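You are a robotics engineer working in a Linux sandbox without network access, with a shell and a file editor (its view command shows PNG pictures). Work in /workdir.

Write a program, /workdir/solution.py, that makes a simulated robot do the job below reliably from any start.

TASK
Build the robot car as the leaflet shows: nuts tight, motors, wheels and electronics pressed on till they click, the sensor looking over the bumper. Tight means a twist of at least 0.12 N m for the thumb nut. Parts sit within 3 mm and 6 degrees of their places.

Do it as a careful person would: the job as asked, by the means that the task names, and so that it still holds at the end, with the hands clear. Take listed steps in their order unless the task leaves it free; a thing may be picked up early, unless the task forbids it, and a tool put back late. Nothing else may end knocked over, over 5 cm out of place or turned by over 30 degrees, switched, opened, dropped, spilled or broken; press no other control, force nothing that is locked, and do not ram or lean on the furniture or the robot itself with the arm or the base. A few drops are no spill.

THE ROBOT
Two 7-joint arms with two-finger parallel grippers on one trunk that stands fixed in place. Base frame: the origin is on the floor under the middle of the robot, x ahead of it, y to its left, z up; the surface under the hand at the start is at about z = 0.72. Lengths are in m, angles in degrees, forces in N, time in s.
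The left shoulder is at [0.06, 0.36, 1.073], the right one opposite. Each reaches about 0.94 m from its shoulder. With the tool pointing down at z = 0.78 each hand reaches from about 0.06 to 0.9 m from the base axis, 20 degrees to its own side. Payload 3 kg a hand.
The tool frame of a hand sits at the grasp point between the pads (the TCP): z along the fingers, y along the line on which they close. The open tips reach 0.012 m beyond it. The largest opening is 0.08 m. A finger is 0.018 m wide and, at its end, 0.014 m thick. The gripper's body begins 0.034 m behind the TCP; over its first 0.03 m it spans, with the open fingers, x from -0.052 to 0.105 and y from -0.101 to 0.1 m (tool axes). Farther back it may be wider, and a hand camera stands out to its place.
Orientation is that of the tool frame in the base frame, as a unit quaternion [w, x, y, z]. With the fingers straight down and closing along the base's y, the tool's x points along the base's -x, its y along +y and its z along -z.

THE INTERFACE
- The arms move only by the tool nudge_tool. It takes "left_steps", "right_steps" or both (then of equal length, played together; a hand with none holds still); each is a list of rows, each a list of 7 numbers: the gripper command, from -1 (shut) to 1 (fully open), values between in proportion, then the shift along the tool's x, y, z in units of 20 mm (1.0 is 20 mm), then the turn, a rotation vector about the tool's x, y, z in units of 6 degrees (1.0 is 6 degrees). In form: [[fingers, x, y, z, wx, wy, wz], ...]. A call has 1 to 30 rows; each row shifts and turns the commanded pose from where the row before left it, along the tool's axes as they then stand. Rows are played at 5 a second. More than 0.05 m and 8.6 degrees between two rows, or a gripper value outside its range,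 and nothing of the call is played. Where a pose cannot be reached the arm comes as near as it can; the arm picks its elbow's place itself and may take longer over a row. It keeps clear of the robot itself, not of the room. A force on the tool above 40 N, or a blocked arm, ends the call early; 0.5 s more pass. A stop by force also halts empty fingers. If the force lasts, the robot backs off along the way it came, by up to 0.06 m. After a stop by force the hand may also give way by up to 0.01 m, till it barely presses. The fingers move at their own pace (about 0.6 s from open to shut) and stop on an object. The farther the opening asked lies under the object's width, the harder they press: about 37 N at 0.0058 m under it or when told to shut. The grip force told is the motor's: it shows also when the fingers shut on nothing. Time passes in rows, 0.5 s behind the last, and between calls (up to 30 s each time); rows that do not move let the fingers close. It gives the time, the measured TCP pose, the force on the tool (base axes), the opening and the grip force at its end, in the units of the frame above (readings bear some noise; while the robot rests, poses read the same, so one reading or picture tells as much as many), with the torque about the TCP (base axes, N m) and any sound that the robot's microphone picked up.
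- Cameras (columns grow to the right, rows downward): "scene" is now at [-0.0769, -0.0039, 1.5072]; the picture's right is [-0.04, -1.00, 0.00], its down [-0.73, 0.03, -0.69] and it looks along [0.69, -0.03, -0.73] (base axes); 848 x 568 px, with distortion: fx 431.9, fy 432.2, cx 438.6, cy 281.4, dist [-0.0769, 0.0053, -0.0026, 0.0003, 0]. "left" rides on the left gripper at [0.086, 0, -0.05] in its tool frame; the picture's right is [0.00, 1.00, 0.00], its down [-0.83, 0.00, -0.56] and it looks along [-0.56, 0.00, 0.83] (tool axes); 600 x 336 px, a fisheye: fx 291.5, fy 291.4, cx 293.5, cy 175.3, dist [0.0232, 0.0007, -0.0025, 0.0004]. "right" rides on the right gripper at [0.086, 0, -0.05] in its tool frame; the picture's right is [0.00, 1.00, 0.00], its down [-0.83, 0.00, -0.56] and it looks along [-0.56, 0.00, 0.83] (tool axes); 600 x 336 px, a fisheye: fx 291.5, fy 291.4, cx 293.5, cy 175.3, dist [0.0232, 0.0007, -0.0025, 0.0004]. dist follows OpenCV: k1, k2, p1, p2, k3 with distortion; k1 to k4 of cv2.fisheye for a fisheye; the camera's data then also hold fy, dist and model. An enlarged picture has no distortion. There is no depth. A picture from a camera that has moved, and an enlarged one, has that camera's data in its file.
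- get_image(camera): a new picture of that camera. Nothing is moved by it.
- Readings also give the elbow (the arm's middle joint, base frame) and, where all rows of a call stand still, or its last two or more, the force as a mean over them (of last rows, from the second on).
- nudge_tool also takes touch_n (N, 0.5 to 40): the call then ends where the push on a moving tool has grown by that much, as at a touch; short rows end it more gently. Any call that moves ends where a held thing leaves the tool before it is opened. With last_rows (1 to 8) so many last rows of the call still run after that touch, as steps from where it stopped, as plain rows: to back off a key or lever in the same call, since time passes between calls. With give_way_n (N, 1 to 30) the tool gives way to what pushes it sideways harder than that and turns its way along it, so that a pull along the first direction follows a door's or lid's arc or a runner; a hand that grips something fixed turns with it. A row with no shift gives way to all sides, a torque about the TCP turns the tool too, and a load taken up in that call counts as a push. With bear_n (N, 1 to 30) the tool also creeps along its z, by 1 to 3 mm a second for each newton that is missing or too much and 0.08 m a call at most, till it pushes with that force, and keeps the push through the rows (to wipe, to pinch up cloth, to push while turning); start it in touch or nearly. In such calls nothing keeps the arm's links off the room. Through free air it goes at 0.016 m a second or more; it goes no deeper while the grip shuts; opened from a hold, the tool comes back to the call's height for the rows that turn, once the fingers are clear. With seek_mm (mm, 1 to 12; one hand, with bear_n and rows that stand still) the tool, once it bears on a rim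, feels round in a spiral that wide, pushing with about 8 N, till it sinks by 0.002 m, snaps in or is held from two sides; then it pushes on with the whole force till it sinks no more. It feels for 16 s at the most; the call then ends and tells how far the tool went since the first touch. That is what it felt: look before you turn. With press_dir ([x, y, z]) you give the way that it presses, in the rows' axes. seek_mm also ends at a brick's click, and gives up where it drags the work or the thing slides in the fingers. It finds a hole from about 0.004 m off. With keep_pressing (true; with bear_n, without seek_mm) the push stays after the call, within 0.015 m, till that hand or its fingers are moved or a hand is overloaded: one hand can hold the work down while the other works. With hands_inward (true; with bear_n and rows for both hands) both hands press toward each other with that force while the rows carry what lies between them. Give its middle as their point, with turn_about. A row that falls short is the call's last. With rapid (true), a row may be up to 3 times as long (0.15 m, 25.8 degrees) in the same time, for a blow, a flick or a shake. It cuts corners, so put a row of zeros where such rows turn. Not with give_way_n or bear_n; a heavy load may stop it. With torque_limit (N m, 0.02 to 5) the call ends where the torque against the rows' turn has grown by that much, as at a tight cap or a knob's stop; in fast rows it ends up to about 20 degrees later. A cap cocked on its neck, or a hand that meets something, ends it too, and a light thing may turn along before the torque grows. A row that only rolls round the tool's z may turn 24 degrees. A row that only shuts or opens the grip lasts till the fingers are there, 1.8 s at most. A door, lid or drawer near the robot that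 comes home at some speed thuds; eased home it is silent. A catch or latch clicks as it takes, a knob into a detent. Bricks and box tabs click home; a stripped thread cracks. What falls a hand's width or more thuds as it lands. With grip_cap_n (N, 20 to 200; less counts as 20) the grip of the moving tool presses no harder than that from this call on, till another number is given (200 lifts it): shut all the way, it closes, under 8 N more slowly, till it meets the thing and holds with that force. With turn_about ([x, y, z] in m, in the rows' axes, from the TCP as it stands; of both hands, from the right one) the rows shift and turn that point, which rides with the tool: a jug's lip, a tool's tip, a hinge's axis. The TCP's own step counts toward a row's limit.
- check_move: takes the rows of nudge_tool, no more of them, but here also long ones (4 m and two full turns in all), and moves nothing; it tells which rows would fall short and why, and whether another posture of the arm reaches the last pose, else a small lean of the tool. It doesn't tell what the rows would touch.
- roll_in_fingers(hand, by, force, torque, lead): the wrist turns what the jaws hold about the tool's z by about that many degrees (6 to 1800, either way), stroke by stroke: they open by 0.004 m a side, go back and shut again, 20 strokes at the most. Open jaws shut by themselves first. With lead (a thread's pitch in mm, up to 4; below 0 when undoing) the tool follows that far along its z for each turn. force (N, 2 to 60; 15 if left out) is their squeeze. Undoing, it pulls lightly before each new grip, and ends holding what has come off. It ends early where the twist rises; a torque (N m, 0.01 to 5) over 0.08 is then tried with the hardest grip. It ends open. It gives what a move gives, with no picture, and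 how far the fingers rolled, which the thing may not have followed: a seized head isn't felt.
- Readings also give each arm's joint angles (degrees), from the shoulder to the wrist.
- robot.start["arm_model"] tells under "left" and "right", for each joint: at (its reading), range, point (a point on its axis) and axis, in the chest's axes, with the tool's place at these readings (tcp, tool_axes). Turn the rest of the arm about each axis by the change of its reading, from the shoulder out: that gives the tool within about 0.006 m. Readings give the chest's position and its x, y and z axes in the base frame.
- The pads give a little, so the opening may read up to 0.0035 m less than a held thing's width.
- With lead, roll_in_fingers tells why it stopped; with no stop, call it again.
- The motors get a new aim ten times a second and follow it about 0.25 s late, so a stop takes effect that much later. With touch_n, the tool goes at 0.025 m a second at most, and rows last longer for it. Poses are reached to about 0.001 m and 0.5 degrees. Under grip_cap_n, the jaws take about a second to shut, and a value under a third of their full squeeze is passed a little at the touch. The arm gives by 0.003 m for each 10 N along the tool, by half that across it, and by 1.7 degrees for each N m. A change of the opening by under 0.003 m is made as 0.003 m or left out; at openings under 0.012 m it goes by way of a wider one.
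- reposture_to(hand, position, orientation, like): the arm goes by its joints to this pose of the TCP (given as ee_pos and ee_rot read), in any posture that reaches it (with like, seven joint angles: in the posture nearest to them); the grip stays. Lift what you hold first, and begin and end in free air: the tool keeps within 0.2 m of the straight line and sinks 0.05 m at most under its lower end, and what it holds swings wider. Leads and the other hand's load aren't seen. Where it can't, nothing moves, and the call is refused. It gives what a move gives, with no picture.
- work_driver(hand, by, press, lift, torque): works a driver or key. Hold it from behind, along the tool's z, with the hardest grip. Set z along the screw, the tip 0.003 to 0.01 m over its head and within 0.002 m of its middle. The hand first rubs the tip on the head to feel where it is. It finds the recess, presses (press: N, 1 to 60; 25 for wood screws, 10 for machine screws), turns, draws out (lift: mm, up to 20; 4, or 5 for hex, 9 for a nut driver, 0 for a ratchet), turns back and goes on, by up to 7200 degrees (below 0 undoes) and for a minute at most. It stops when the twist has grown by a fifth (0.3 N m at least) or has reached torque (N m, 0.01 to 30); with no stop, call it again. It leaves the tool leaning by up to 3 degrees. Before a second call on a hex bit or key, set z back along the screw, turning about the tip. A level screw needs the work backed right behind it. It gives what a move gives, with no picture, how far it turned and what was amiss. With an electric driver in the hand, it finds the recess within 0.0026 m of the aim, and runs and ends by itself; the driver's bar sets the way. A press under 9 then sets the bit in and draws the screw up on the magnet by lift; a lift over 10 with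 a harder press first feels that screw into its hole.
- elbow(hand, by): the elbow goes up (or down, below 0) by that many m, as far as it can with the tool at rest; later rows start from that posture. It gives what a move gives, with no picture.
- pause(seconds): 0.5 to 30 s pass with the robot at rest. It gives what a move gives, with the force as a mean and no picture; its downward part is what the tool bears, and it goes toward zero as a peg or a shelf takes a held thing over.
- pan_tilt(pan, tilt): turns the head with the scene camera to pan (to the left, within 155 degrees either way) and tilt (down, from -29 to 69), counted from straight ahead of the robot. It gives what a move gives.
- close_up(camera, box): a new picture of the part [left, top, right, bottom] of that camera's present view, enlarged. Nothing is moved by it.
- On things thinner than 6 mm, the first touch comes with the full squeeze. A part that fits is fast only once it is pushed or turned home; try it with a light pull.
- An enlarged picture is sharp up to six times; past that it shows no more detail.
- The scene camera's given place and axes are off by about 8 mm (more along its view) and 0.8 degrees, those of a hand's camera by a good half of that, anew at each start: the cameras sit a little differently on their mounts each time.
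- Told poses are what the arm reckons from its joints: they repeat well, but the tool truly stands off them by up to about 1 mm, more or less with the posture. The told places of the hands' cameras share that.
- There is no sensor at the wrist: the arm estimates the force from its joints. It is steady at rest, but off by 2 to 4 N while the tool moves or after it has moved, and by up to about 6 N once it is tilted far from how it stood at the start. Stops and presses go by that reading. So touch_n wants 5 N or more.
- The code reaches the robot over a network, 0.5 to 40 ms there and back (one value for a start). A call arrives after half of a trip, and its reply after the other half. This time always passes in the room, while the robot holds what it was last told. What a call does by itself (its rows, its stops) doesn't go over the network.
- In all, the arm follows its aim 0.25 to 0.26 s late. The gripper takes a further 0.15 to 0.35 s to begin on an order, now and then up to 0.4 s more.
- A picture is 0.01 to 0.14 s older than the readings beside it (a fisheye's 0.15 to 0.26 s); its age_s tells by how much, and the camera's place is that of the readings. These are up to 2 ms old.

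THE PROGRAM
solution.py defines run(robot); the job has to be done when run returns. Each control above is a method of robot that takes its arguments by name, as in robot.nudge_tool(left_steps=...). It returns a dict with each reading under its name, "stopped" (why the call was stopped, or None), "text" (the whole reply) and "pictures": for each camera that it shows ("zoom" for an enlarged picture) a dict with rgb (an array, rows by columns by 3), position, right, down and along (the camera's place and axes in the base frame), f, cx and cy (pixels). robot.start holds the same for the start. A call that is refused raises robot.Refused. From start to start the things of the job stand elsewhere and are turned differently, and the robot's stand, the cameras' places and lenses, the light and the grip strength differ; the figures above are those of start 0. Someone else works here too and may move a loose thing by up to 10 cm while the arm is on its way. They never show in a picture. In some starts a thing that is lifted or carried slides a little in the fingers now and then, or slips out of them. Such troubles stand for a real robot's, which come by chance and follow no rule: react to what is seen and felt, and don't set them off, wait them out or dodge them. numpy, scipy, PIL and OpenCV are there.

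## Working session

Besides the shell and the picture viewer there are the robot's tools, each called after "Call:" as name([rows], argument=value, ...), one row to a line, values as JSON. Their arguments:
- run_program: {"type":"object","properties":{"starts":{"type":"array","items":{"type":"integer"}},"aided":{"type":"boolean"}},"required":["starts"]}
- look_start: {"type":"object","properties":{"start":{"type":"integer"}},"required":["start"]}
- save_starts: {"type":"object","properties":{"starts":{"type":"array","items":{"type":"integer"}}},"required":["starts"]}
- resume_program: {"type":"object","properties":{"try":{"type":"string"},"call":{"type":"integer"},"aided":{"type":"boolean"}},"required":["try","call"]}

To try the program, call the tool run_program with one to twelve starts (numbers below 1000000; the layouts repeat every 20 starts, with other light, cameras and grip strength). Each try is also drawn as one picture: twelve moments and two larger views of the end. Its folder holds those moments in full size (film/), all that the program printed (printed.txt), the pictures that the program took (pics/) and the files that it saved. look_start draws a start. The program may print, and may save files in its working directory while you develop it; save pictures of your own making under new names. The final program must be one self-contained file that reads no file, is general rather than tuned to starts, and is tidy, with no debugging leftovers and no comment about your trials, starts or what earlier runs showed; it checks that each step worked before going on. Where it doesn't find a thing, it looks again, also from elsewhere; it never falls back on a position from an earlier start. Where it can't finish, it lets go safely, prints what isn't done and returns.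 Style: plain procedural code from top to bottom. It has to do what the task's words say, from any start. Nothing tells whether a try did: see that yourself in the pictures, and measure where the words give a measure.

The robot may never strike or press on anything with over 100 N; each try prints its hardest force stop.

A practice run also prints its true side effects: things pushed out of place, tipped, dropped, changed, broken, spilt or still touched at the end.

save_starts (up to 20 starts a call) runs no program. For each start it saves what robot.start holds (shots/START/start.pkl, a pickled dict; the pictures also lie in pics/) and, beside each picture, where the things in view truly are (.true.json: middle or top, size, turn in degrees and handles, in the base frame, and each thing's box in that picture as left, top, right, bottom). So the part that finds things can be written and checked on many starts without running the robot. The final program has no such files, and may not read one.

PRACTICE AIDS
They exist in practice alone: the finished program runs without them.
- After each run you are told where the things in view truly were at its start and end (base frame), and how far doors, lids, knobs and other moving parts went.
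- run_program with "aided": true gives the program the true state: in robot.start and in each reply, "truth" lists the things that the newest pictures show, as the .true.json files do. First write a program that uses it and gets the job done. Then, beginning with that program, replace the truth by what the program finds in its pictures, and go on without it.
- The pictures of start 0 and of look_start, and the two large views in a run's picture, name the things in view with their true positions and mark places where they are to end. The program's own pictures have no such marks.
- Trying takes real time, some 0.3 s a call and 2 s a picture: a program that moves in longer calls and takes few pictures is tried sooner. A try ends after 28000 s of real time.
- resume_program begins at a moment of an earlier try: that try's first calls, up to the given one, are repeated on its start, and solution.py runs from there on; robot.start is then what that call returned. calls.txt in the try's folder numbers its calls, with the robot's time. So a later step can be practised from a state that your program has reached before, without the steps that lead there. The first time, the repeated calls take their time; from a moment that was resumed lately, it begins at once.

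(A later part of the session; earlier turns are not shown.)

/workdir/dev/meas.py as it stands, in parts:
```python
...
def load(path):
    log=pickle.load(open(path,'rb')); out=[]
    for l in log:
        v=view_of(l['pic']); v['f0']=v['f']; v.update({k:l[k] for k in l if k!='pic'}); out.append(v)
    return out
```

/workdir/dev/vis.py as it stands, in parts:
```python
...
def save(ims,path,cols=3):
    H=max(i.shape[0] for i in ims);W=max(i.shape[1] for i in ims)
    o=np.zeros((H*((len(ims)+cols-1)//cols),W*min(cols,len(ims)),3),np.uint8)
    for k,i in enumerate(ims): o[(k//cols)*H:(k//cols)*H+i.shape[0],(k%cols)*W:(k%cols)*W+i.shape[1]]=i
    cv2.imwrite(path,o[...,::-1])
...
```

Call:
run_program(starts=[9,4,7,12,16,26,35,38], aided=true)

```text
start 9: the program ran to its end; ended at 53 s after 48 calls; force stops 0; side effects: none; picture: runs/008_start9/film.png
truly, at the start (base frame, m): battery pack middle [0.722, 0.145, 0.749], turned -90.0 degrees; bumper bar middle [0.577, 0.115, 0.747], turned -90.0 degrees; upper deck middle [0.645, -0.378, 0.749], turned -90.0 degrees; deck spacer middle [0.722, 0.065, 0.753], turned -90.0 degrees; deck spacer middle [0.692, 0.02, 0.753], turned -90.0 degrees; deck spacer middle [0.662, 0.065, 0.753], turned -90.0 degrees; deck spacer middle [0.632, 0.02, 0.753], turned -90.0 degrees; red banded motor middle [0.812, 0.075, 0.751], turned -90.0 degrees; car wheel middle [0.811, 0.158, 0.773], turned -180.0 degrees; blue banded motor middle [0.812, -0.295, 0.751], turned -90.0 degrees; car wheel middle [0.811, -0.378, 0.773], turned 0.0 degrees; thumb nut middle [0.585, -0.032, 0.745], turned -90.0 degrees; thumb nut middle [0.585, -0.084, 0.745], turned -90.0 degrees; thumb nut middle [0.585,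 -0.136, 0.745], turned -90.0 degrees; thumb nut middle [0.585, -0.188, 0.745], turned -90.0 degrees; control board middle [0.702, -0.28, 0.752], turned -90.0 degrees
truly, at the end (base frame, m): battery pack middle [0.722, 0.145, 0.749], turned -90.0 degrees; bumper bar middle [0.577, 0.115, 0.747], turned -90.0 degrees; upper deck middle [0.645, -0.378, 0.749], turned -90.0 degrees; deck spacer middle [0.722, 0.065, 0.753], turned -90.0 degrees; deck spacer middle [0.692, 0.02, 0.753], turned -90.0 degrees; deck spacer middle [0.662, 0.065, 0.753], turned -90.0 degrees; deck spacer middle [0.632, 0.02, 0.753], turned -90.0 degrees; red banded motor middle [0.812, 0.075, 0.751], turned -90.0 degrees; car wheel middle [0.811, 0.158, 0.773], turned -180.0 degrees; blue banded motor middle [0.812, -0.295, 0.751], turned -90.0 degrees; car wheel middle [0.811, -0.378, 0.773], turned 0.0 degrees; thumb nut middle [0.585, -0.032, 0.745], turned -90.0 degrees; thumb nut middle [0.585, -0.084, 0.745], turned -90.0 degrees; thumb nut middle [0.585, -0.136, 0.745], turned -90.0 degrees; thumb nut middle [0.585, -0.188, 0.745], turned -90.0 degrees; control board middle [0.702, -0.28, 0.752], turned -90.0 degrees
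[ 0.731 -0.11   0.768]
[-12.6, -48.5, -24.9, 160.9, -19.8, 66.0, -21.3]
left 0 58.396664533876795 [34.8, 62.3, 9.2, 39.0, -9.6, 83.9, 40.5]
[-16.5, -46.2, -21.0, 160.1, -16.2, 65.3, -24.6]

start 4: the program ran to its end; ended at 50 s after 48 calls; force stops 0; side effects: none; picture: runs/008_start4/film.png
truly, at the start (base frame, m): battery pack middle [0.522, 0.195, 0.749], turned -90.0 degrees; bumper bar middle [0.377, 0.165, 0.747], turned -90.0 degrees; upper deck middle [0.445, -0.328, 0.749], turned -90.0 degrees; deck spacer middle [0.522, 0.115, 0.753], turned -90.0 degrees; deck spacer middle [0.492, 0.07, 0.753], turned -90.0 degrees; deck spacer middle [0.462, 0.115, 0.753], turned -90.0 degrees; deck spacer middle [0.432, 0.07, 0.753], turned -90.0 degrees; red banded motor middle [0.612, 0.125, 0.751], turned -90.0 degrees; car wheel middle [0.611, 0.208, 0.773], turned 180.0 degrees; blue banded motor middle [0.612, -0.245, 0.751], turned -90.0 degrees; car wheel middle [0.611, -0.328, 0.773], turned 0.0 degrees; thumb nut middle [0.385, 0.018, 0.745], turned -90.0 degrees; thumb nut middle [0.385, -0.034, 0.745], turned -90.0 degrees; thumb nut middle [0.385, -0.086, 0.745], turned -90.0 degrees; thumb nut middle [0.385, -0.138, 0.745], turned -90.0 degrees; control board middle [0.502, -0.23, 0.752], turned -90.0 degrees
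truly, at the end (base frame, m): battery pack middle [0.522, 0.195, 0.749], turned -90.0 degrees; bumper bar middle [0.377, 0.165, 0.747], turned -90.0 degrees; upper deck middle [0.445, -0.328, 0.749], turned -90.0 degrees; deck spacer middle [0.522, 0.115, 0.753], turned -90.0 degrees; deck spacer middle [0.492, 0.07, 0.753], turned -90.0 degrees; deck spacer middle [0.462, 0.115, 0.753], turned -90.0 degrees; deck spacer middle [0.432, 0.07, 0.753], turned -90.0 degrees; red banded motor middle [0.612, 0.125, 0.751], turned -90.0 degrees; car wheel middle [0.611, 0.208, 0.773], turned 180.0 degrees; blue banded motor middle [0.612, -0.245, 0.751], turned -90.0 degrees; car wheel middle [0.611, -0.328, 0.773], turned 0.0 degrees; thumb nut middle [0.385, 0.018, 0.745], turned -90.0 degrees; thumb nut middle [0.385, -0.034, 0.745], turned -90.0 degrees; thumb nut middle [0.385, -0.086, 0.745], turned -90.0 degrees; thumb nut middle [0.385, -0.138, 0.745], turned -90.0 degrees; control board middle [0.502, -0.23, 0.752], turned -90.0 degrees
[ 0.531 -0.06   0.768]
[-5.3, -51.5, -31.6, 160.1, -25.5, 69.0, -16.3]
[-12.1, -48.3, -24.9, 160.6, -19.9, 66.5, -21.1]

start 7: the program ran to its end; ended at 54 s after 48 calls; force stops 0; side effects: none; picture: runs/008_start7/film.png
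truly, at the start (base frame, m): battery pack middle [0.672, 0.295, 0.749], turned -90.0 degrees; bumper bar middle [0.527, 0.265, 0.747], turned -90.0 degrees; upper deck middle [0.595, -0.228, 0.749], turned -90.0 degrees; deck spacer middle [0.672, 0.215, 0.753], turned -90.0 degrees; deck spacer middle [0.642, 0.17, 0.753], turned -90.0 degrees; deck spacer middle [0.612, 0.215, 0.753], turned -90.0 degrees; deck spacer middle [0.582, 0.17, 0.753], turned -90.0 degrees; red banded motor middle [0.762, 0.225, 0.751], turned -90.0 degrees; car wheel middle [0.761, 0.308, 0.773], turned 180.0 degrees; blue banded motor middle [0.762, -0.145, 0.751], turned -90.0 degrees; car wheel middle [0.761, -0.228, 0.773], turned 0.0 degrees; thumb nut middle [0.535, 0.118, 0.745], turned -90.0 degrees; thumb nut middle [0.535, 0.066, 0.745], turned -90.0 degrees; thumb nut middle [0.535, 0.014, 0.745], turned -90.0 degrees; thumb nut middle [0.535, -0.038, 0.745], turned -90.0 degrees; control board middle [0.652, -0.13, 0.752], turned -90.0 degrees
truly, at the end (base frame, m): battery pack middle [0.672, 0.295, 0.749], turned -90.0 degrees; bumper bar middle [0.527, 0.265, 0.747], turned -90.0 degrees; upper deck middle [0.595, -0.228, 0.749], turned -90.0 degrees; deck spacer middle [0.672, 0.215, 0.753], turned -90.0 degrees; deck spacer middle [0.642, 0.17, 0.753], turned -90.0 degrees; deck spacer middle [0.612, 0.215, 0.753], turned -90.0 degrees; deck spacer middle [0.582, 0.17, 0.753], turned -90.0 degrees; red banded motor middle [0.762, 0.225, 0.751], turned -90.0 degrees; car wheel middle [0.761, 0.308, 0.773], turned 180.0 degrees; blue banded motor middle [0.762, -0.145, 0.751], turned -90.0 degrees; car wheel middle [0.761, -0.228, 0.773], turned 0.0 degrees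; thumb nut middle [0.535, 0.118, 0.745], turned -90.0 degrees; thumb nut middle [0.535, 0.066, 0.745], turned -90.0 degrees; thumb nut middle [0.535, 0.014, 0.745], turned -90.0 degrees; thumb nut middle [0.535, -0.038, 0.745], turned -90.0 degrees; control board middle [0.652, -0.13, 0.752], turned -90.0 degrees
[0.681 0.04  0.768]
right 0 21.816882366922528 [40.3, 61.2, -5.0, 39.2, -0.5, 96.4, 35.3]
[-1.5, -53.8, -34.4, 160.2, -29.0, 70.2, -13.0]
[-18.8, -46.3, -18.8, 160.8, -14.9, 64.6, -25.5]

start 12: the program ran to its end; ended at 52 s after 48 calls; force stops 0; side effects: none; picture: runs/008_start12/film.png
truly, at the start (base frame, m): battery pack middle [0.722, 0.145, 0.749], turned -90.0 degrees; bumper bar middle [0.577, 0.115, 0.747], turned -90.0 degrees; upper deck middle [0.645, -0.378, 0.749], turned -90.0 degrees; deck spacer middle [0.722, 0.065, 0.753], turned -90.0 degrees; deck spacer middle [0.692, 0.02, 0.753], turned -90.0 degrees; deck spacer middle [0.662, 0.065, 0.753], turned -90.0 degrees; deck spacer middle [0.632, 0.02, 0.753], turned -90.0 degrees; red banded motor middle [0.812, 0.075, 0.751], turned -90.0 degrees; car wheel middle [0.811, 0.158, 0.773], turned 180.0 degrees; blue banded motor middle [0.812, -0.295, 0.751], turned -90.0 degrees; car wheel middle [0.811, -0.378, 0.773], turned 0.0 degrees; thumb nut middle [0.585, -0.032, 0.745], turned -90.0 degrees; thumb nut middle [0.585, -0.084, 0.745], turned -90.0 degrees; thumb nut middle [0.585, -0.136, 0.745], turned -90.0 degrees; thumb nut middle [0.585, -0.188, 0.745], turned -90.0 degrees; control board middle [0.702, -0.28, 0.752], turned -90.0 degrees
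truly, at the end (base frame, m): battery pack middle [0.722, 0.145, 0.749], turned -90.0 degrees; bumper bar middle [0.577, 0.115, 0.747], turned -90.0 degrees; upper deck middle [0.645, -0.378, 0.749], turned -90.0 degrees; deck spacer middle [0.722, 0.065, 0.753], turned -90.0 degrees; deck spacer middle [0.692, 0.02, 0.753], turned -90.0 degrees; deck spacer middle [0.662, 0.065, 0.753], turned -90.0 degrees; deck spacer middle [0.632, 0.02, 0.753], turned -90.0 degrees; red banded motor middle [0.812, 0.075, 0.751], turned -90.0 degrees; car wheel middle [0.811, 0.158, 0.773], turned 180.0 degrees; blue banded motor middle [0.812, -0.295, 0.751], turned -90.0 degrees; car wheel middle [0.811, -0.378, 0.773], turned 0.0 degrees; thumb nut middle [0.585, -0.032, 0.745], turned -90.0 degrees; thumb nut middle [0.585, -0.084, 0.745], turned -90.0 degrees; thumb nut middle [0.585, -0.136, 0.745], turned -90.0 degrees; thumb nut middle [0.585, -0.188, 0.745], turned -90.0 degrees; control board middle [0.702, -0.28, 0.752], turned -90.0 degrees
[ 0.731 -0.11   0.768]
[-13.7, -48.0, -23.8, 160.7, -18.8, 65.8, -22.2]
left 0 58.97784494609189 [33.0, 62.7, 13.9, 39.1, -13.6, 84.1, 41.5]
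[-21.9, -45.9, -16.1, 160.8, -12.3, 64.6, -28.1]

start 16: the program ran to its end; ended at 53 s after 48 calls; force stops 0; side effects: none; picture: runs/008_start16/film.png
truly, at the start (base frame, m): battery pack middle [0.672, 0.095, 0.749], turned -90.0 degrees; bumper bar middle [0.527, 0.065, 0.747], turned -90.0 degrees; upper deck middle [0.595, -0.428, 0.749], turned -90.0 degrees; deck spacer middle [0.672, 0.015, 0.753], turned -90.0 degrees; deck spacer middle [0.642, -0.03, 0.753], turned -90.0 degrees; deck spacer middle [0.612, 0.015, 0.753], turned -90.0 degrees; deck spacer middle [0.582, -0.03, 0.753], turned -90.0 degrees; red banded motor middle [0.762, 0.025, 0.751], turned -90.0 degrees; car wheel middle [0.761, 0.108, 0.773], turned -180.0 degrees; blue banded motor middle [0.762, -0.345, 0.751], turned -90.0 degrees; car wheel middle [0.761, -0.428, 0.773], turned 0.0 degrees; thumb nut middle [0.535, -0.082, 0.745], turned -90.0 degrees; thumb nut middle [0.535, -0.134, 0.745], turned -90.0 degrees; thumb nut middle [0.535, -0.186, 0.745], turned -90.0 degrees; thumb nut middle [0.535, -0.238, 0.745], turned -90.0 degrees; control board middle [0.652, -0.33, 0.752], turned -90.0 degrees
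truly, at the end (base frame, m): battery pack middle [0.672, 0.095, 0.749], turned -90.0 degrees; bumper bar middle [0.527, 0.065, 0.747], turned -90.0 degrees; upper deck middle [0.595, -0.428, 0.749], turned -90.0 degrees; deck spacer middle [0.672, 0.015, 0.753], turned -90.0 degrees; deck spacer middle [0.642, -0.03, 0.753], turned -90.0 degrees; deck spacer middle [0.612, 0.015, 0.753], turned -90.0 degrees; deck spacer middle [0.582, -0.03, 0.753], turned -90.0 degrees; red banded motor middle [0.762, 0.025, 0.751], turned -90.0 degrees; car wheel middle [0.761, 0.108, 0.773], turned -180.0 degrees; blue banded motor middle [0.762, -0.345, 0.751], turned -90.0 degrees; car wheel middle [0.761, -0.428, 0.773], turned 0.0 degrees; thumb nut middle [0.535, -0.082, 0.745], turned -90.0 degrees; thumb nut middle [0.535, -0.134, 0.745], turned -90.0 degrees; thumb nut middle [0.535, -0.186, 0.745], turned -90.0 degrees; thumb nut middle [0.535, -0.238, 0.745], turned -90.0 degrees; control board middle [0.652, -0.33, 0.752], turned -90.0 degrees
[ 0.681 -0.16   0.768]
[-19.4, -46.8, -18.3, 161.2, -14.4, 64.8, -25.7]
left 0 54.99152221642113 [39.1, 67.5, 15.0, 30.0, -14.7, 89.7, 45.9]
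[-23.0, -45.9, -15.5, 161.4, -11.8, 63.9, -28.8]

start 26: the program ran to its end; ended at 50 s after 48 calls; force stops 0; side effects: none; picture: runs/008_start26/film.png
truly, at the start (base frame, m): battery pack middle [0.522, 0.295, 0.749], turned -90.0 degrees; bumper bar middle [0.377, 0.265, 0.747], turned -90.0 degrees; upper deck middle [0.445, -0.228, 0.749], turned -90.0 degrees; deck spacer middle [0.522, 0.215, 0.753], turned -90.0 degrees; deck spacer middle [0.492, 0.17, 0.753], turned -90.0 degrees; deck spacer middle [0.462, 0.215, 0.753], turned -90.0 degrees; deck spacer middle [0.432, 0.17, 0.753], turned -90.0 degrees; red banded motor middle [0.612, 0.225, 0.751], turned -90.0 degrees; car wheel middle [0.611, 0.308, 0.773], turned 180.0 degrees; blue banded motor middle [0.612, -0.145, 0.751], turned -90.0 degrees; car wheel middle [0.611, -0.228, 0.773], turned 0.0 degrees; thumb nut middle [0.385, 0.118, 0.745], turned -90.0 degrees; thumb nut middle [0.385, 0.066, 0.745], turned -90.0 degrees; thumb nut middle [0.385, 0.014, 0.745], turned -90.0 degrees; thumb nut middle [0.385, -0.038, 0.745], turned -90.0 degrees; control board middle [0.502, -0.13, 0.752], turned -90.0 degrees
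truly, at the end (base frame, m): battery pack middle [0.522, 0.295, 0.749], turned -90.0 degrees; bumper bar middle [0.377, 0.265, 0.747], turned -90.0 degrees; upper deck middle [0.445, -0.228, 0.749], turned -90.0 degrees; deck spacer middle [0.522, 0.215, 0.753], turned -90.0 degrees; deck spacer middle [0.492, 0.17, 0.753], turned -90.0 degrees; deck spacer middle [0.462, 0.215, 0.753], turned -90.0 degrees; deck spacer middle [0.432, 0.17, 0.753], turned -90.0 degrees; red banded motor middle [0.612, 0.225, 0.751], turned -90.0 degrees; car wheel middle [0.611, 0.308, 0.773], turned 180.0 degrees; blue banded motor middle [0.612, -0.145, 0.751], turned -90.0 degrees; car wheel middle [0.611, -0.228, 0.773], turned 0.0 degrees; thumb nut middle [0.385, 0.118, 0.745], turned -90.0 degrees; thumb nut middle [0.385, 0.066, 0.745], turned -90.0 degrees; thumb nut middle [0.385, 0.014, 0.745], turned -90.0 degrees; thumb nut middle [0.385, -0.038, 0.745], turned -90.0 degrees; control board middle [0.502, -0.13, 0.752], turned -90.0 degrees
[0.531 0.04  0.768]
[-8.5, -49.7, -28.5, 160.4, -22.7, 67.6, -18.8]
[-11.9, -48.5, -25.3, 160.5, -20.2, 66.7, -21.0]

start 35: the program ran to its end; ended at 52 s after 48 calls; force stops 0; side effects: none; picture: runs/008_start35/film.png
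truly, at the start (base frame, m): battery pack middle [0.722, 0.145, 0.749], turned -90.0 degrees; bumper bar middle [0.577, 0.115, 0.747], turned -90.0 degrees; upper deck middle [0.645, -0.378, 0.749], turned -90.0 degrees; deck spacer middle [0.722, 0.065, 0.753], turned -90.0 degrees; deck spacer middle [0.692, 0.02, 0.753], turned -90.0 degrees; deck spacer middle [0.662, 0.065, 0.753], turned -90.0 degrees; deck spacer middle [0.632, 0.02, 0.753], turned -90.0 degrees; red banded motor middle [0.812, 0.075, 0.751], turned -90.0 degrees; car wheel middle [0.811, 0.158, 0.773], turned 180.0 degrees; blue banded motor middle [0.812, -0.295, 0.751], turned -90.0 degrees; car wheel middle [0.811, -0.378, 0.773], turned 0.0 degrees; thumb nut middle [0.585, -0.032, 0.745], turned -90.0 degrees; thumb nut middle [0.585, -0.084, 0.745], turned -90.0 degrees; thumb nut middle [0.585, -0.136, 0.745], turned -90.0 degrees; thumb nut middle [0.585, -0.188, 0.745], turned -90.0 degrees; control board middle [0.702, -0.28, 0.752], turned -90.0 degrees
truly, at the end (base frame, m): battery pack middle [0.722, 0.145, 0.749], turned -90.0 degrees; bumper bar middle [0.577, 0.115, 0.747], turned -90.0 degrees; upper deck middle [0.645, -0.378, 0.749], turned -90.0 degrees; deck spacer middle [0.722, 0.065, 0.753], turned -90.0 degrees; deck spacer middle [0.692, 0.02, 0.753], turned -90.0 degrees; deck spacer middle [0.662, 0.065, 0.753], turned -90.0 degrees; deck spacer middle [0.632, 0.02, 0.753], turned -90.0 degrees; red banded motor middle [0.812, 0.075, 0.751], turned -90.0 degrees; car wheel middle [0.811, 0.158, 0.773], turned 180.0 degrees; blue banded motor middle [0.812, -0.295, 0.751], turned -90.0 degrees; car wheel middle [0.811, -0.378, 0.773], turned 0.0 degrees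; thumb nut middle [0.585, -0.032, 0.745], turned -90.0 degrees; thumb nut middle [0.585, -0.084, 0.745], turned -90.0 degrees; thumb nut middle [0.585, -0.136, 0.745], turned -90.0 degrees; thumb nut middle [0.585, -0.188, 0.745], turned -90.0 degrees; control board middle [0.702, -0.28, 0.752], turned -90.0 degrees
[ 0.731 -0.11   0.768]
[-13.5, -48.0, -24.0, 160.6, -19.0, 66.0, -22.0]
left 0 59.2128470184799 [35.0, 62.2, 8.7, 39.1, -8.9, 83.9, 40.2]
[-14.7, -47.2, -22.5, 160.5, -17.9, 65.5, -22.9]

start 38: the program ran to its end; ended at 53 s after 48 calls; force stops 0; side effects: none; picture: runs/008_start38/film.png
truly, at the start (base frame, m): battery pack middle [0.572, 0.245, 0.749], turned -90.0 degrees; bumper bar middle [0.427, 0.215, 0.747], turned -90.0 degrees; upper deck middle [0.495, -0.278, 0.749], turned -90.0 degrees; deck spacer middle [0.572, 0.165, 0.753], turned -90.0 degrees; deck spacer middle [0.542, 0.12, 0.753], turned -90.0 degrees; deck spacer middle [0.512, 0.165, 0.753], turned -90.0 degrees; deck spacer middle [0.482, 0.12, 0.753], turned -90.0 degrees; red banded motor middle [0.662, 0.175, 0.751], turned -90.0 degrees; car wheel middle [0.661, 0.258, 0.773], turned -180.0 degrees; blue banded motor middle [0.662, -0.195, 0.751], turned -90.0 degrees; car wheel middle [0.661, -0.278, 0.773], turned 0.0 degrees; thumb nut middle [0.435, 0.068, 0.745], turned -90.0 degrees; thumb nut middle [0.435, 0.016, 0.745], turned -90.0 degrees; thumb nut middle [0.435, -0.036, 0.745], turned -90.0 degrees; thumb nut middle [0.435, -0.088, 0.745], turned -90.0 degrees; control board middle [0.552, -0.18, 0.752], turned -90.0 degrees
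truly, at the end (base frame, m): battery pack middle [0.572, 0.245, 0.749], turned -90.0 degrees; bumper bar middle [0.427, 0.215, 0.747], turned -90.0 degrees; upper deck middle [0.495, -0.278, 0.749], turned -90.0 degrees; deck spacer middle [0.572, 0.165, 0.753], turned -90.0 degrees; deck spacer middle [0.542, 0.12, 0.753], turned -90.0 degrees; deck spacer middle [0.512, 0.165, 0.753], turned -90.0 degrees; deck spacer middle [0.482, 0.12, 0.753], turned -90.0 degrees; red banded motor middle [0.662, 0.175, 0.751], turned -90.0 degrees; car wheel middle [0.661, 0.258, 0.773], turned -180.0 degrees; blue banded motor middle [0.662, -0.195, 0.751], turned -90.0 degrees; car wheel middle [0.661, -0.278, 0.773], turned 0.0 degrees; thumb nut middle [0.435, 0.068, 0.745], turned -90.0 degrees; thumb nut middle [0.435, 0.016, 0.745], turned -90.0 degrees; thumb nut middle [0.435, -0.036, 0.745], turned -90.0 degrees; thumb nut middle [0.435, -0.088, 0.745], turned -90.0 degrees; control board middle [0.552, -0.18, 0.752], turned -90.0 degrees
[ 0.581 -0.01   0.768]
[-7.9, -50.3, -28.9, 160.4, -23.3, 67.9, -18.3]
[-19.3, -46.7, -18.3, 161.1, -14.6, 64.6, -25.7]
```

```bash
cd /workdir; ls runs; df -h . | tail -1; du -sh runs
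```

```text
002_start1
003_start8
004_start8
005_start8
006_start8
007_start8
008_start12
008_start16
008_start26
008_start35
008_start38
008_start4
008_start7
008_start9
/dev/vda        252G  2.3G   79G   3% /
756M	runs
```

```bash
cd /workdir && cat > /tmp/sh.py <<'E'
import sys; sys.path.insert(0,'/workdir/dev')
from vis import *
import glob
ims=[]
for f in sorted(glob.glob('/workdir/runs/008_*/log.pkl')):
    L=pickle.load(open(f,'rb'))['log']
    m=[l for l in L if l['name']=='mat'][0]['pic']['rgb'][130:440]
    o=[l for l in L if l['name']=='over']
    ims.append(np.hstack([cv2.resize(m,(656,240),interpolation=cv2.INTER_AREA)]+[cv2.resize(o[0]['pic']['rgb'][100:500],(360,240),interpolation=cv2.INTER_AREA)]))
save(ims,'/tmp/a.png',2)
E
python3 /tmp/sh.py
```

```text
(no output)
```

View /tmp/a.png

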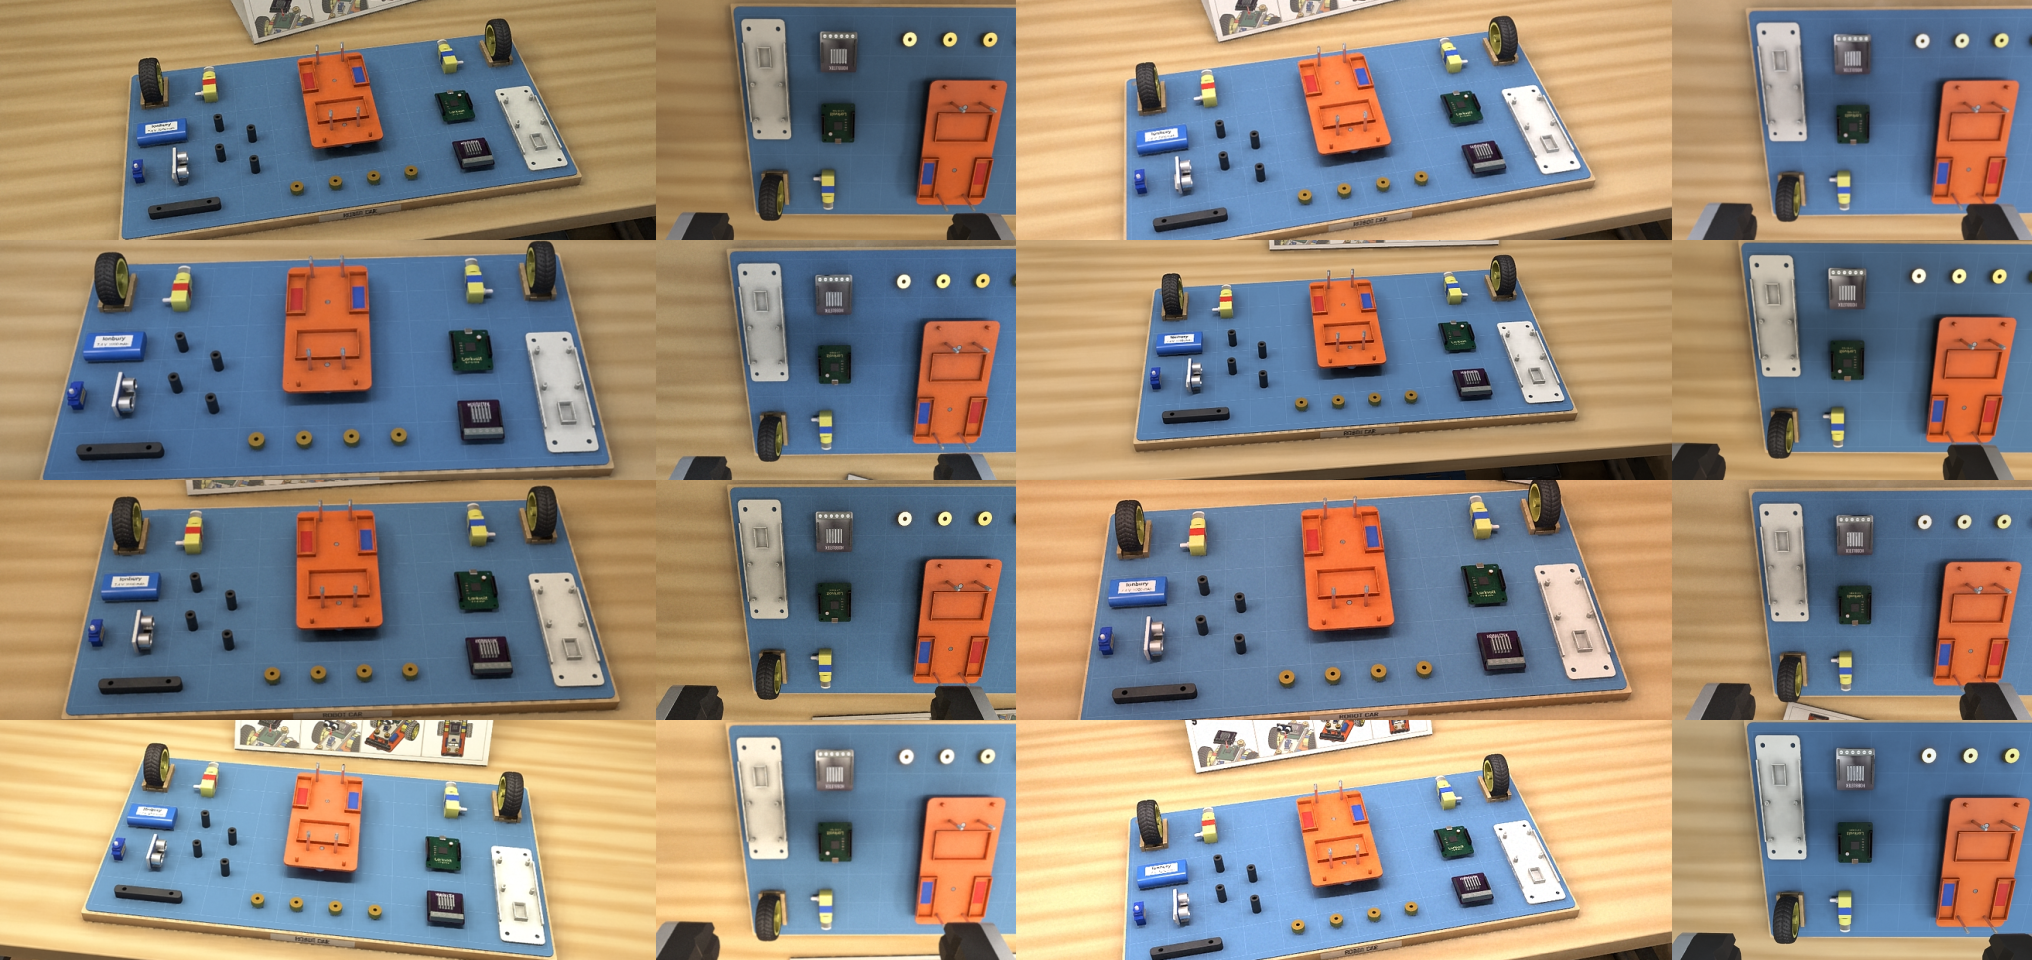

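```bash
cd /workdir && head -45 runs/006_start8/printed.txt | cut -c1-170
```

```text
arrive [-0.4 -0.8  0.3] [0. 0. 0.] [499.6 -60.8 900.3]
[-4.55 -3.08 -2.16] [-0.05 -0.52 -0.04] [0. 0. 0.] [495.4 -63.6 897.8]
[5.65 4.43 4.92] [-0.3  -0.15  0.25] [0. 0. 0.] [500.8 -58.8 903. ]
[-5.74  5.26  2.01] [ 0.14 -0.21 -0.27] [0. 0. 0.] [495.5 -53.6 904.5]
[-4.92 -2.7   5.45] [-0.34 -0.11 -0.42] [0. 0. 0.] [490.1 -56.2 909.8]
[-3.2  -3.69 -2.11] [-0.05 -0.52 -0.3 ] [0. 0. 0.] [487.2 -60.3 907.8]
[ 4.59 -4.46  3.53] [ 0.27 -0.26  0.26] [0. 0. 0.] [492.1 -64.5 911.9]
[5.92 4.74 4.6 ] [-0.16 -1.   -0.14] [0. 0. 0.] [497.6 -60.5 916.1]
[-2.54 -4.89 -4.1 ] [-0.02 -0.41 -0.24] [0. 0. 0.] [495.2 -64.8 911.9]
[ 3.94 -5.56  5.74] [ 0.04 -1.05  0.02] [0. 0. 0.] [499.2 -71.  917.9]
[ 3.29  4.38 -3.35] [ 0.15 -0.63 -0.02] [0. 0. 0.] [502.6 -66.2 914.5]
[-5.56 -2.91 -4.49] [-0.09 -0.62 -0.03] [0. 0. 0.] [496.8 -69.1 910. ]
[ 5.15 -2.96 -5.51] [-0.34 -1.07 -0.13] [0. 0. 0.] [501.7 -72.5 904.4]
[3.34 2.6  3.8 ] [ 0.22 -0.87  0.37] [0. 0. 0.] [505.6 -69.7 908.7]
[-2.21  3.62 -2.79] [-0.27 -0.28  0.07] [0. 0. 0.] [502.9 -65.5 905.6]
[ 4.32 -3.19  4.69] [-0.09 -0.69 -0.12] [0. 0. 0.] [507.4 -69.1 910.1]
[3.46 2.42 4.52] [ 0.05 -0.51  0.16] [0. 0. 0.] [511.  -66.5 914.9]
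[0.25 0.25 0.25] [-0.1  -0.76 -0.19] [0. 0. 0.] [511.1 -66.5 914.8]
[0.25 0.25 0.25] [-0.35 -1.01 -0.44] [0. 0. 0.] [511.1 -66.5 914.8]
[0.25 0.25 0.25] [-0.5  -0.06 -0.79] [0. 0. 0.] [511.2 -65.3 914.7]
[0.25 0.25 0.25] [-0.45 -0.41 -0.44] [0. 0. 0.] [511.5 -65.4 915.3]
[0.25 0.25 0.25] [-0.7  -0.66 -0.69] [0. 0. 0.] [511.5 -65.4 915.3]
[0.25 0.25 0.25] [-0.95 -0.91 -0.94] [0. 0. 0.] [511.5 -65.4 915.3]
[0.25 0.25 0.25] [-0.1  -0.16 -0.29] [0. 0. 0.] [512.6 -64.4 916.2]
[0.25 0.25 0.25] [-0.35 -0.31 -0.54] [0. 0. 0.] [512.6 -64.3 916.2]
[0.25 0.25 0.25] [-0.6  -0.56 -0.79] [0. 0. 0.] [512.6 -64.3 916.2]
[0.25 0.25 0.25] [-0.85  0.09 -0.84] [0. 0. 0.] [512.6 -63.4 916.4]
[0.25 0.25 0.25] [-1.   -0.16 -0.99] [0. 0. 0.] [512.7 -63.4 916.5]
[0.25 0.25 0.25] [-0.85 -0.21 -0.64] [0. 0. 0.] [513.1 -63.2 917.1]
[0.25 0.25 0.25] [-1.   -0.46 -0.89] [0. 0. 0.] [513.2 -63.2 917.1]
[0.25 0.25 0.25] [-1.35  0.09 -1.34] [0. 0. 0.] [513.1 -62.4 916.9]
[0.25 0.25 0.25] [-0.6  -0.16 -0.49] [0. 0. 0.] [514.1 -62.4 918. ]
[0.25 0.25 0.25] [-0.85 -0.31 -0.74] [0. 0. 0.] [514.1 -62.3 918. ]
rot [-0.36  2.73 -0.  ] [-0.95  0.49 -1.34] [0.01 0.02 0.  ] [514.  -61.5 917.4] [-0.024, 0.0, 1.0, -0.003]
rot [-0.45  0.72  2.97] [-1.05  0.39 -0.84] [-0.01 -0.15  0.01] [513.9 -61.6 917.9] [-0.005, -0.026, 1.0, -0.004]
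rot [ 2.69 -0.24  1.55] [-1.05  0.09 -0.64] [0.05 0.24 0.18] [513.9 -61.9 918.1] [0.0, -0.015, 1.0, 0.024]
rot [-0.02  0.18  1.71] [-1.15  0.29 -0.74] [ 0.13 -0.06 -0.11] [513.8 -61.7 918. ] [-0.001, -0.014, 1.0, 0.001]
rot [-0.51  1.41  1.27] [-0.95  0.49 -0.94] [ 0.05  0.08 -0.01] [514.  -61.5 917.8] [-0.013, -0.011, 1.0, -0.004]
rot [ 2.59 -2.31  1.37] [-0.95  0.09 -0.34] [0.16 0.13 0.01] [514.  -61.9 918.4] [0.019, -0.012, 0.999, 0.024]
rot [ 2.56  2.81 -2.91] [-1.25  0.29 -0.24] [ 0.19 -0.06  0.04] [513.7 -61.7 918.5] [-0.024, 0.025, 0.999, 0.024]
rot [2.18 2.89 2.74] [-1.15  0.09 -1.34] [ 0.22 -0.01 -0.11] [513.8 -61.9 917.4] [-0.025, -0.023, 0.999, 0.021]
[0, 0, 100, 100] 1.12 times; it has an f, cx and cy of its own {'position': array([ 0.4305, -0.0675,  0.972 ]), 'right': array([-0.0447,  0.9981,  0.0415]), 'down': array
[400, 200, 500, 300] 3.91 times; it has an f, cx and cy of its own {'position': array([ 0.4305, -0.0675,  0.972 ]), 'right': array([-0.0447,  0.9981,  0.0415]), 'down': a
[243, 125, 343, 225] 5.88 times; it has an f, cx and cy of its own {'position': array([ 0.4305, -0.0675,  0.972 ]), 'right': array([-0.0447,  0.9981,  0.0415]), 'down': a
[250, 150, 300, 200] 7.68 times; it has an f, cx and cy of its own {'position': array([ 0.4306, -0.0675,  0.972 ]), 'right': array([-0.0446,  0.9981,  0.0415]), 'down': a
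```

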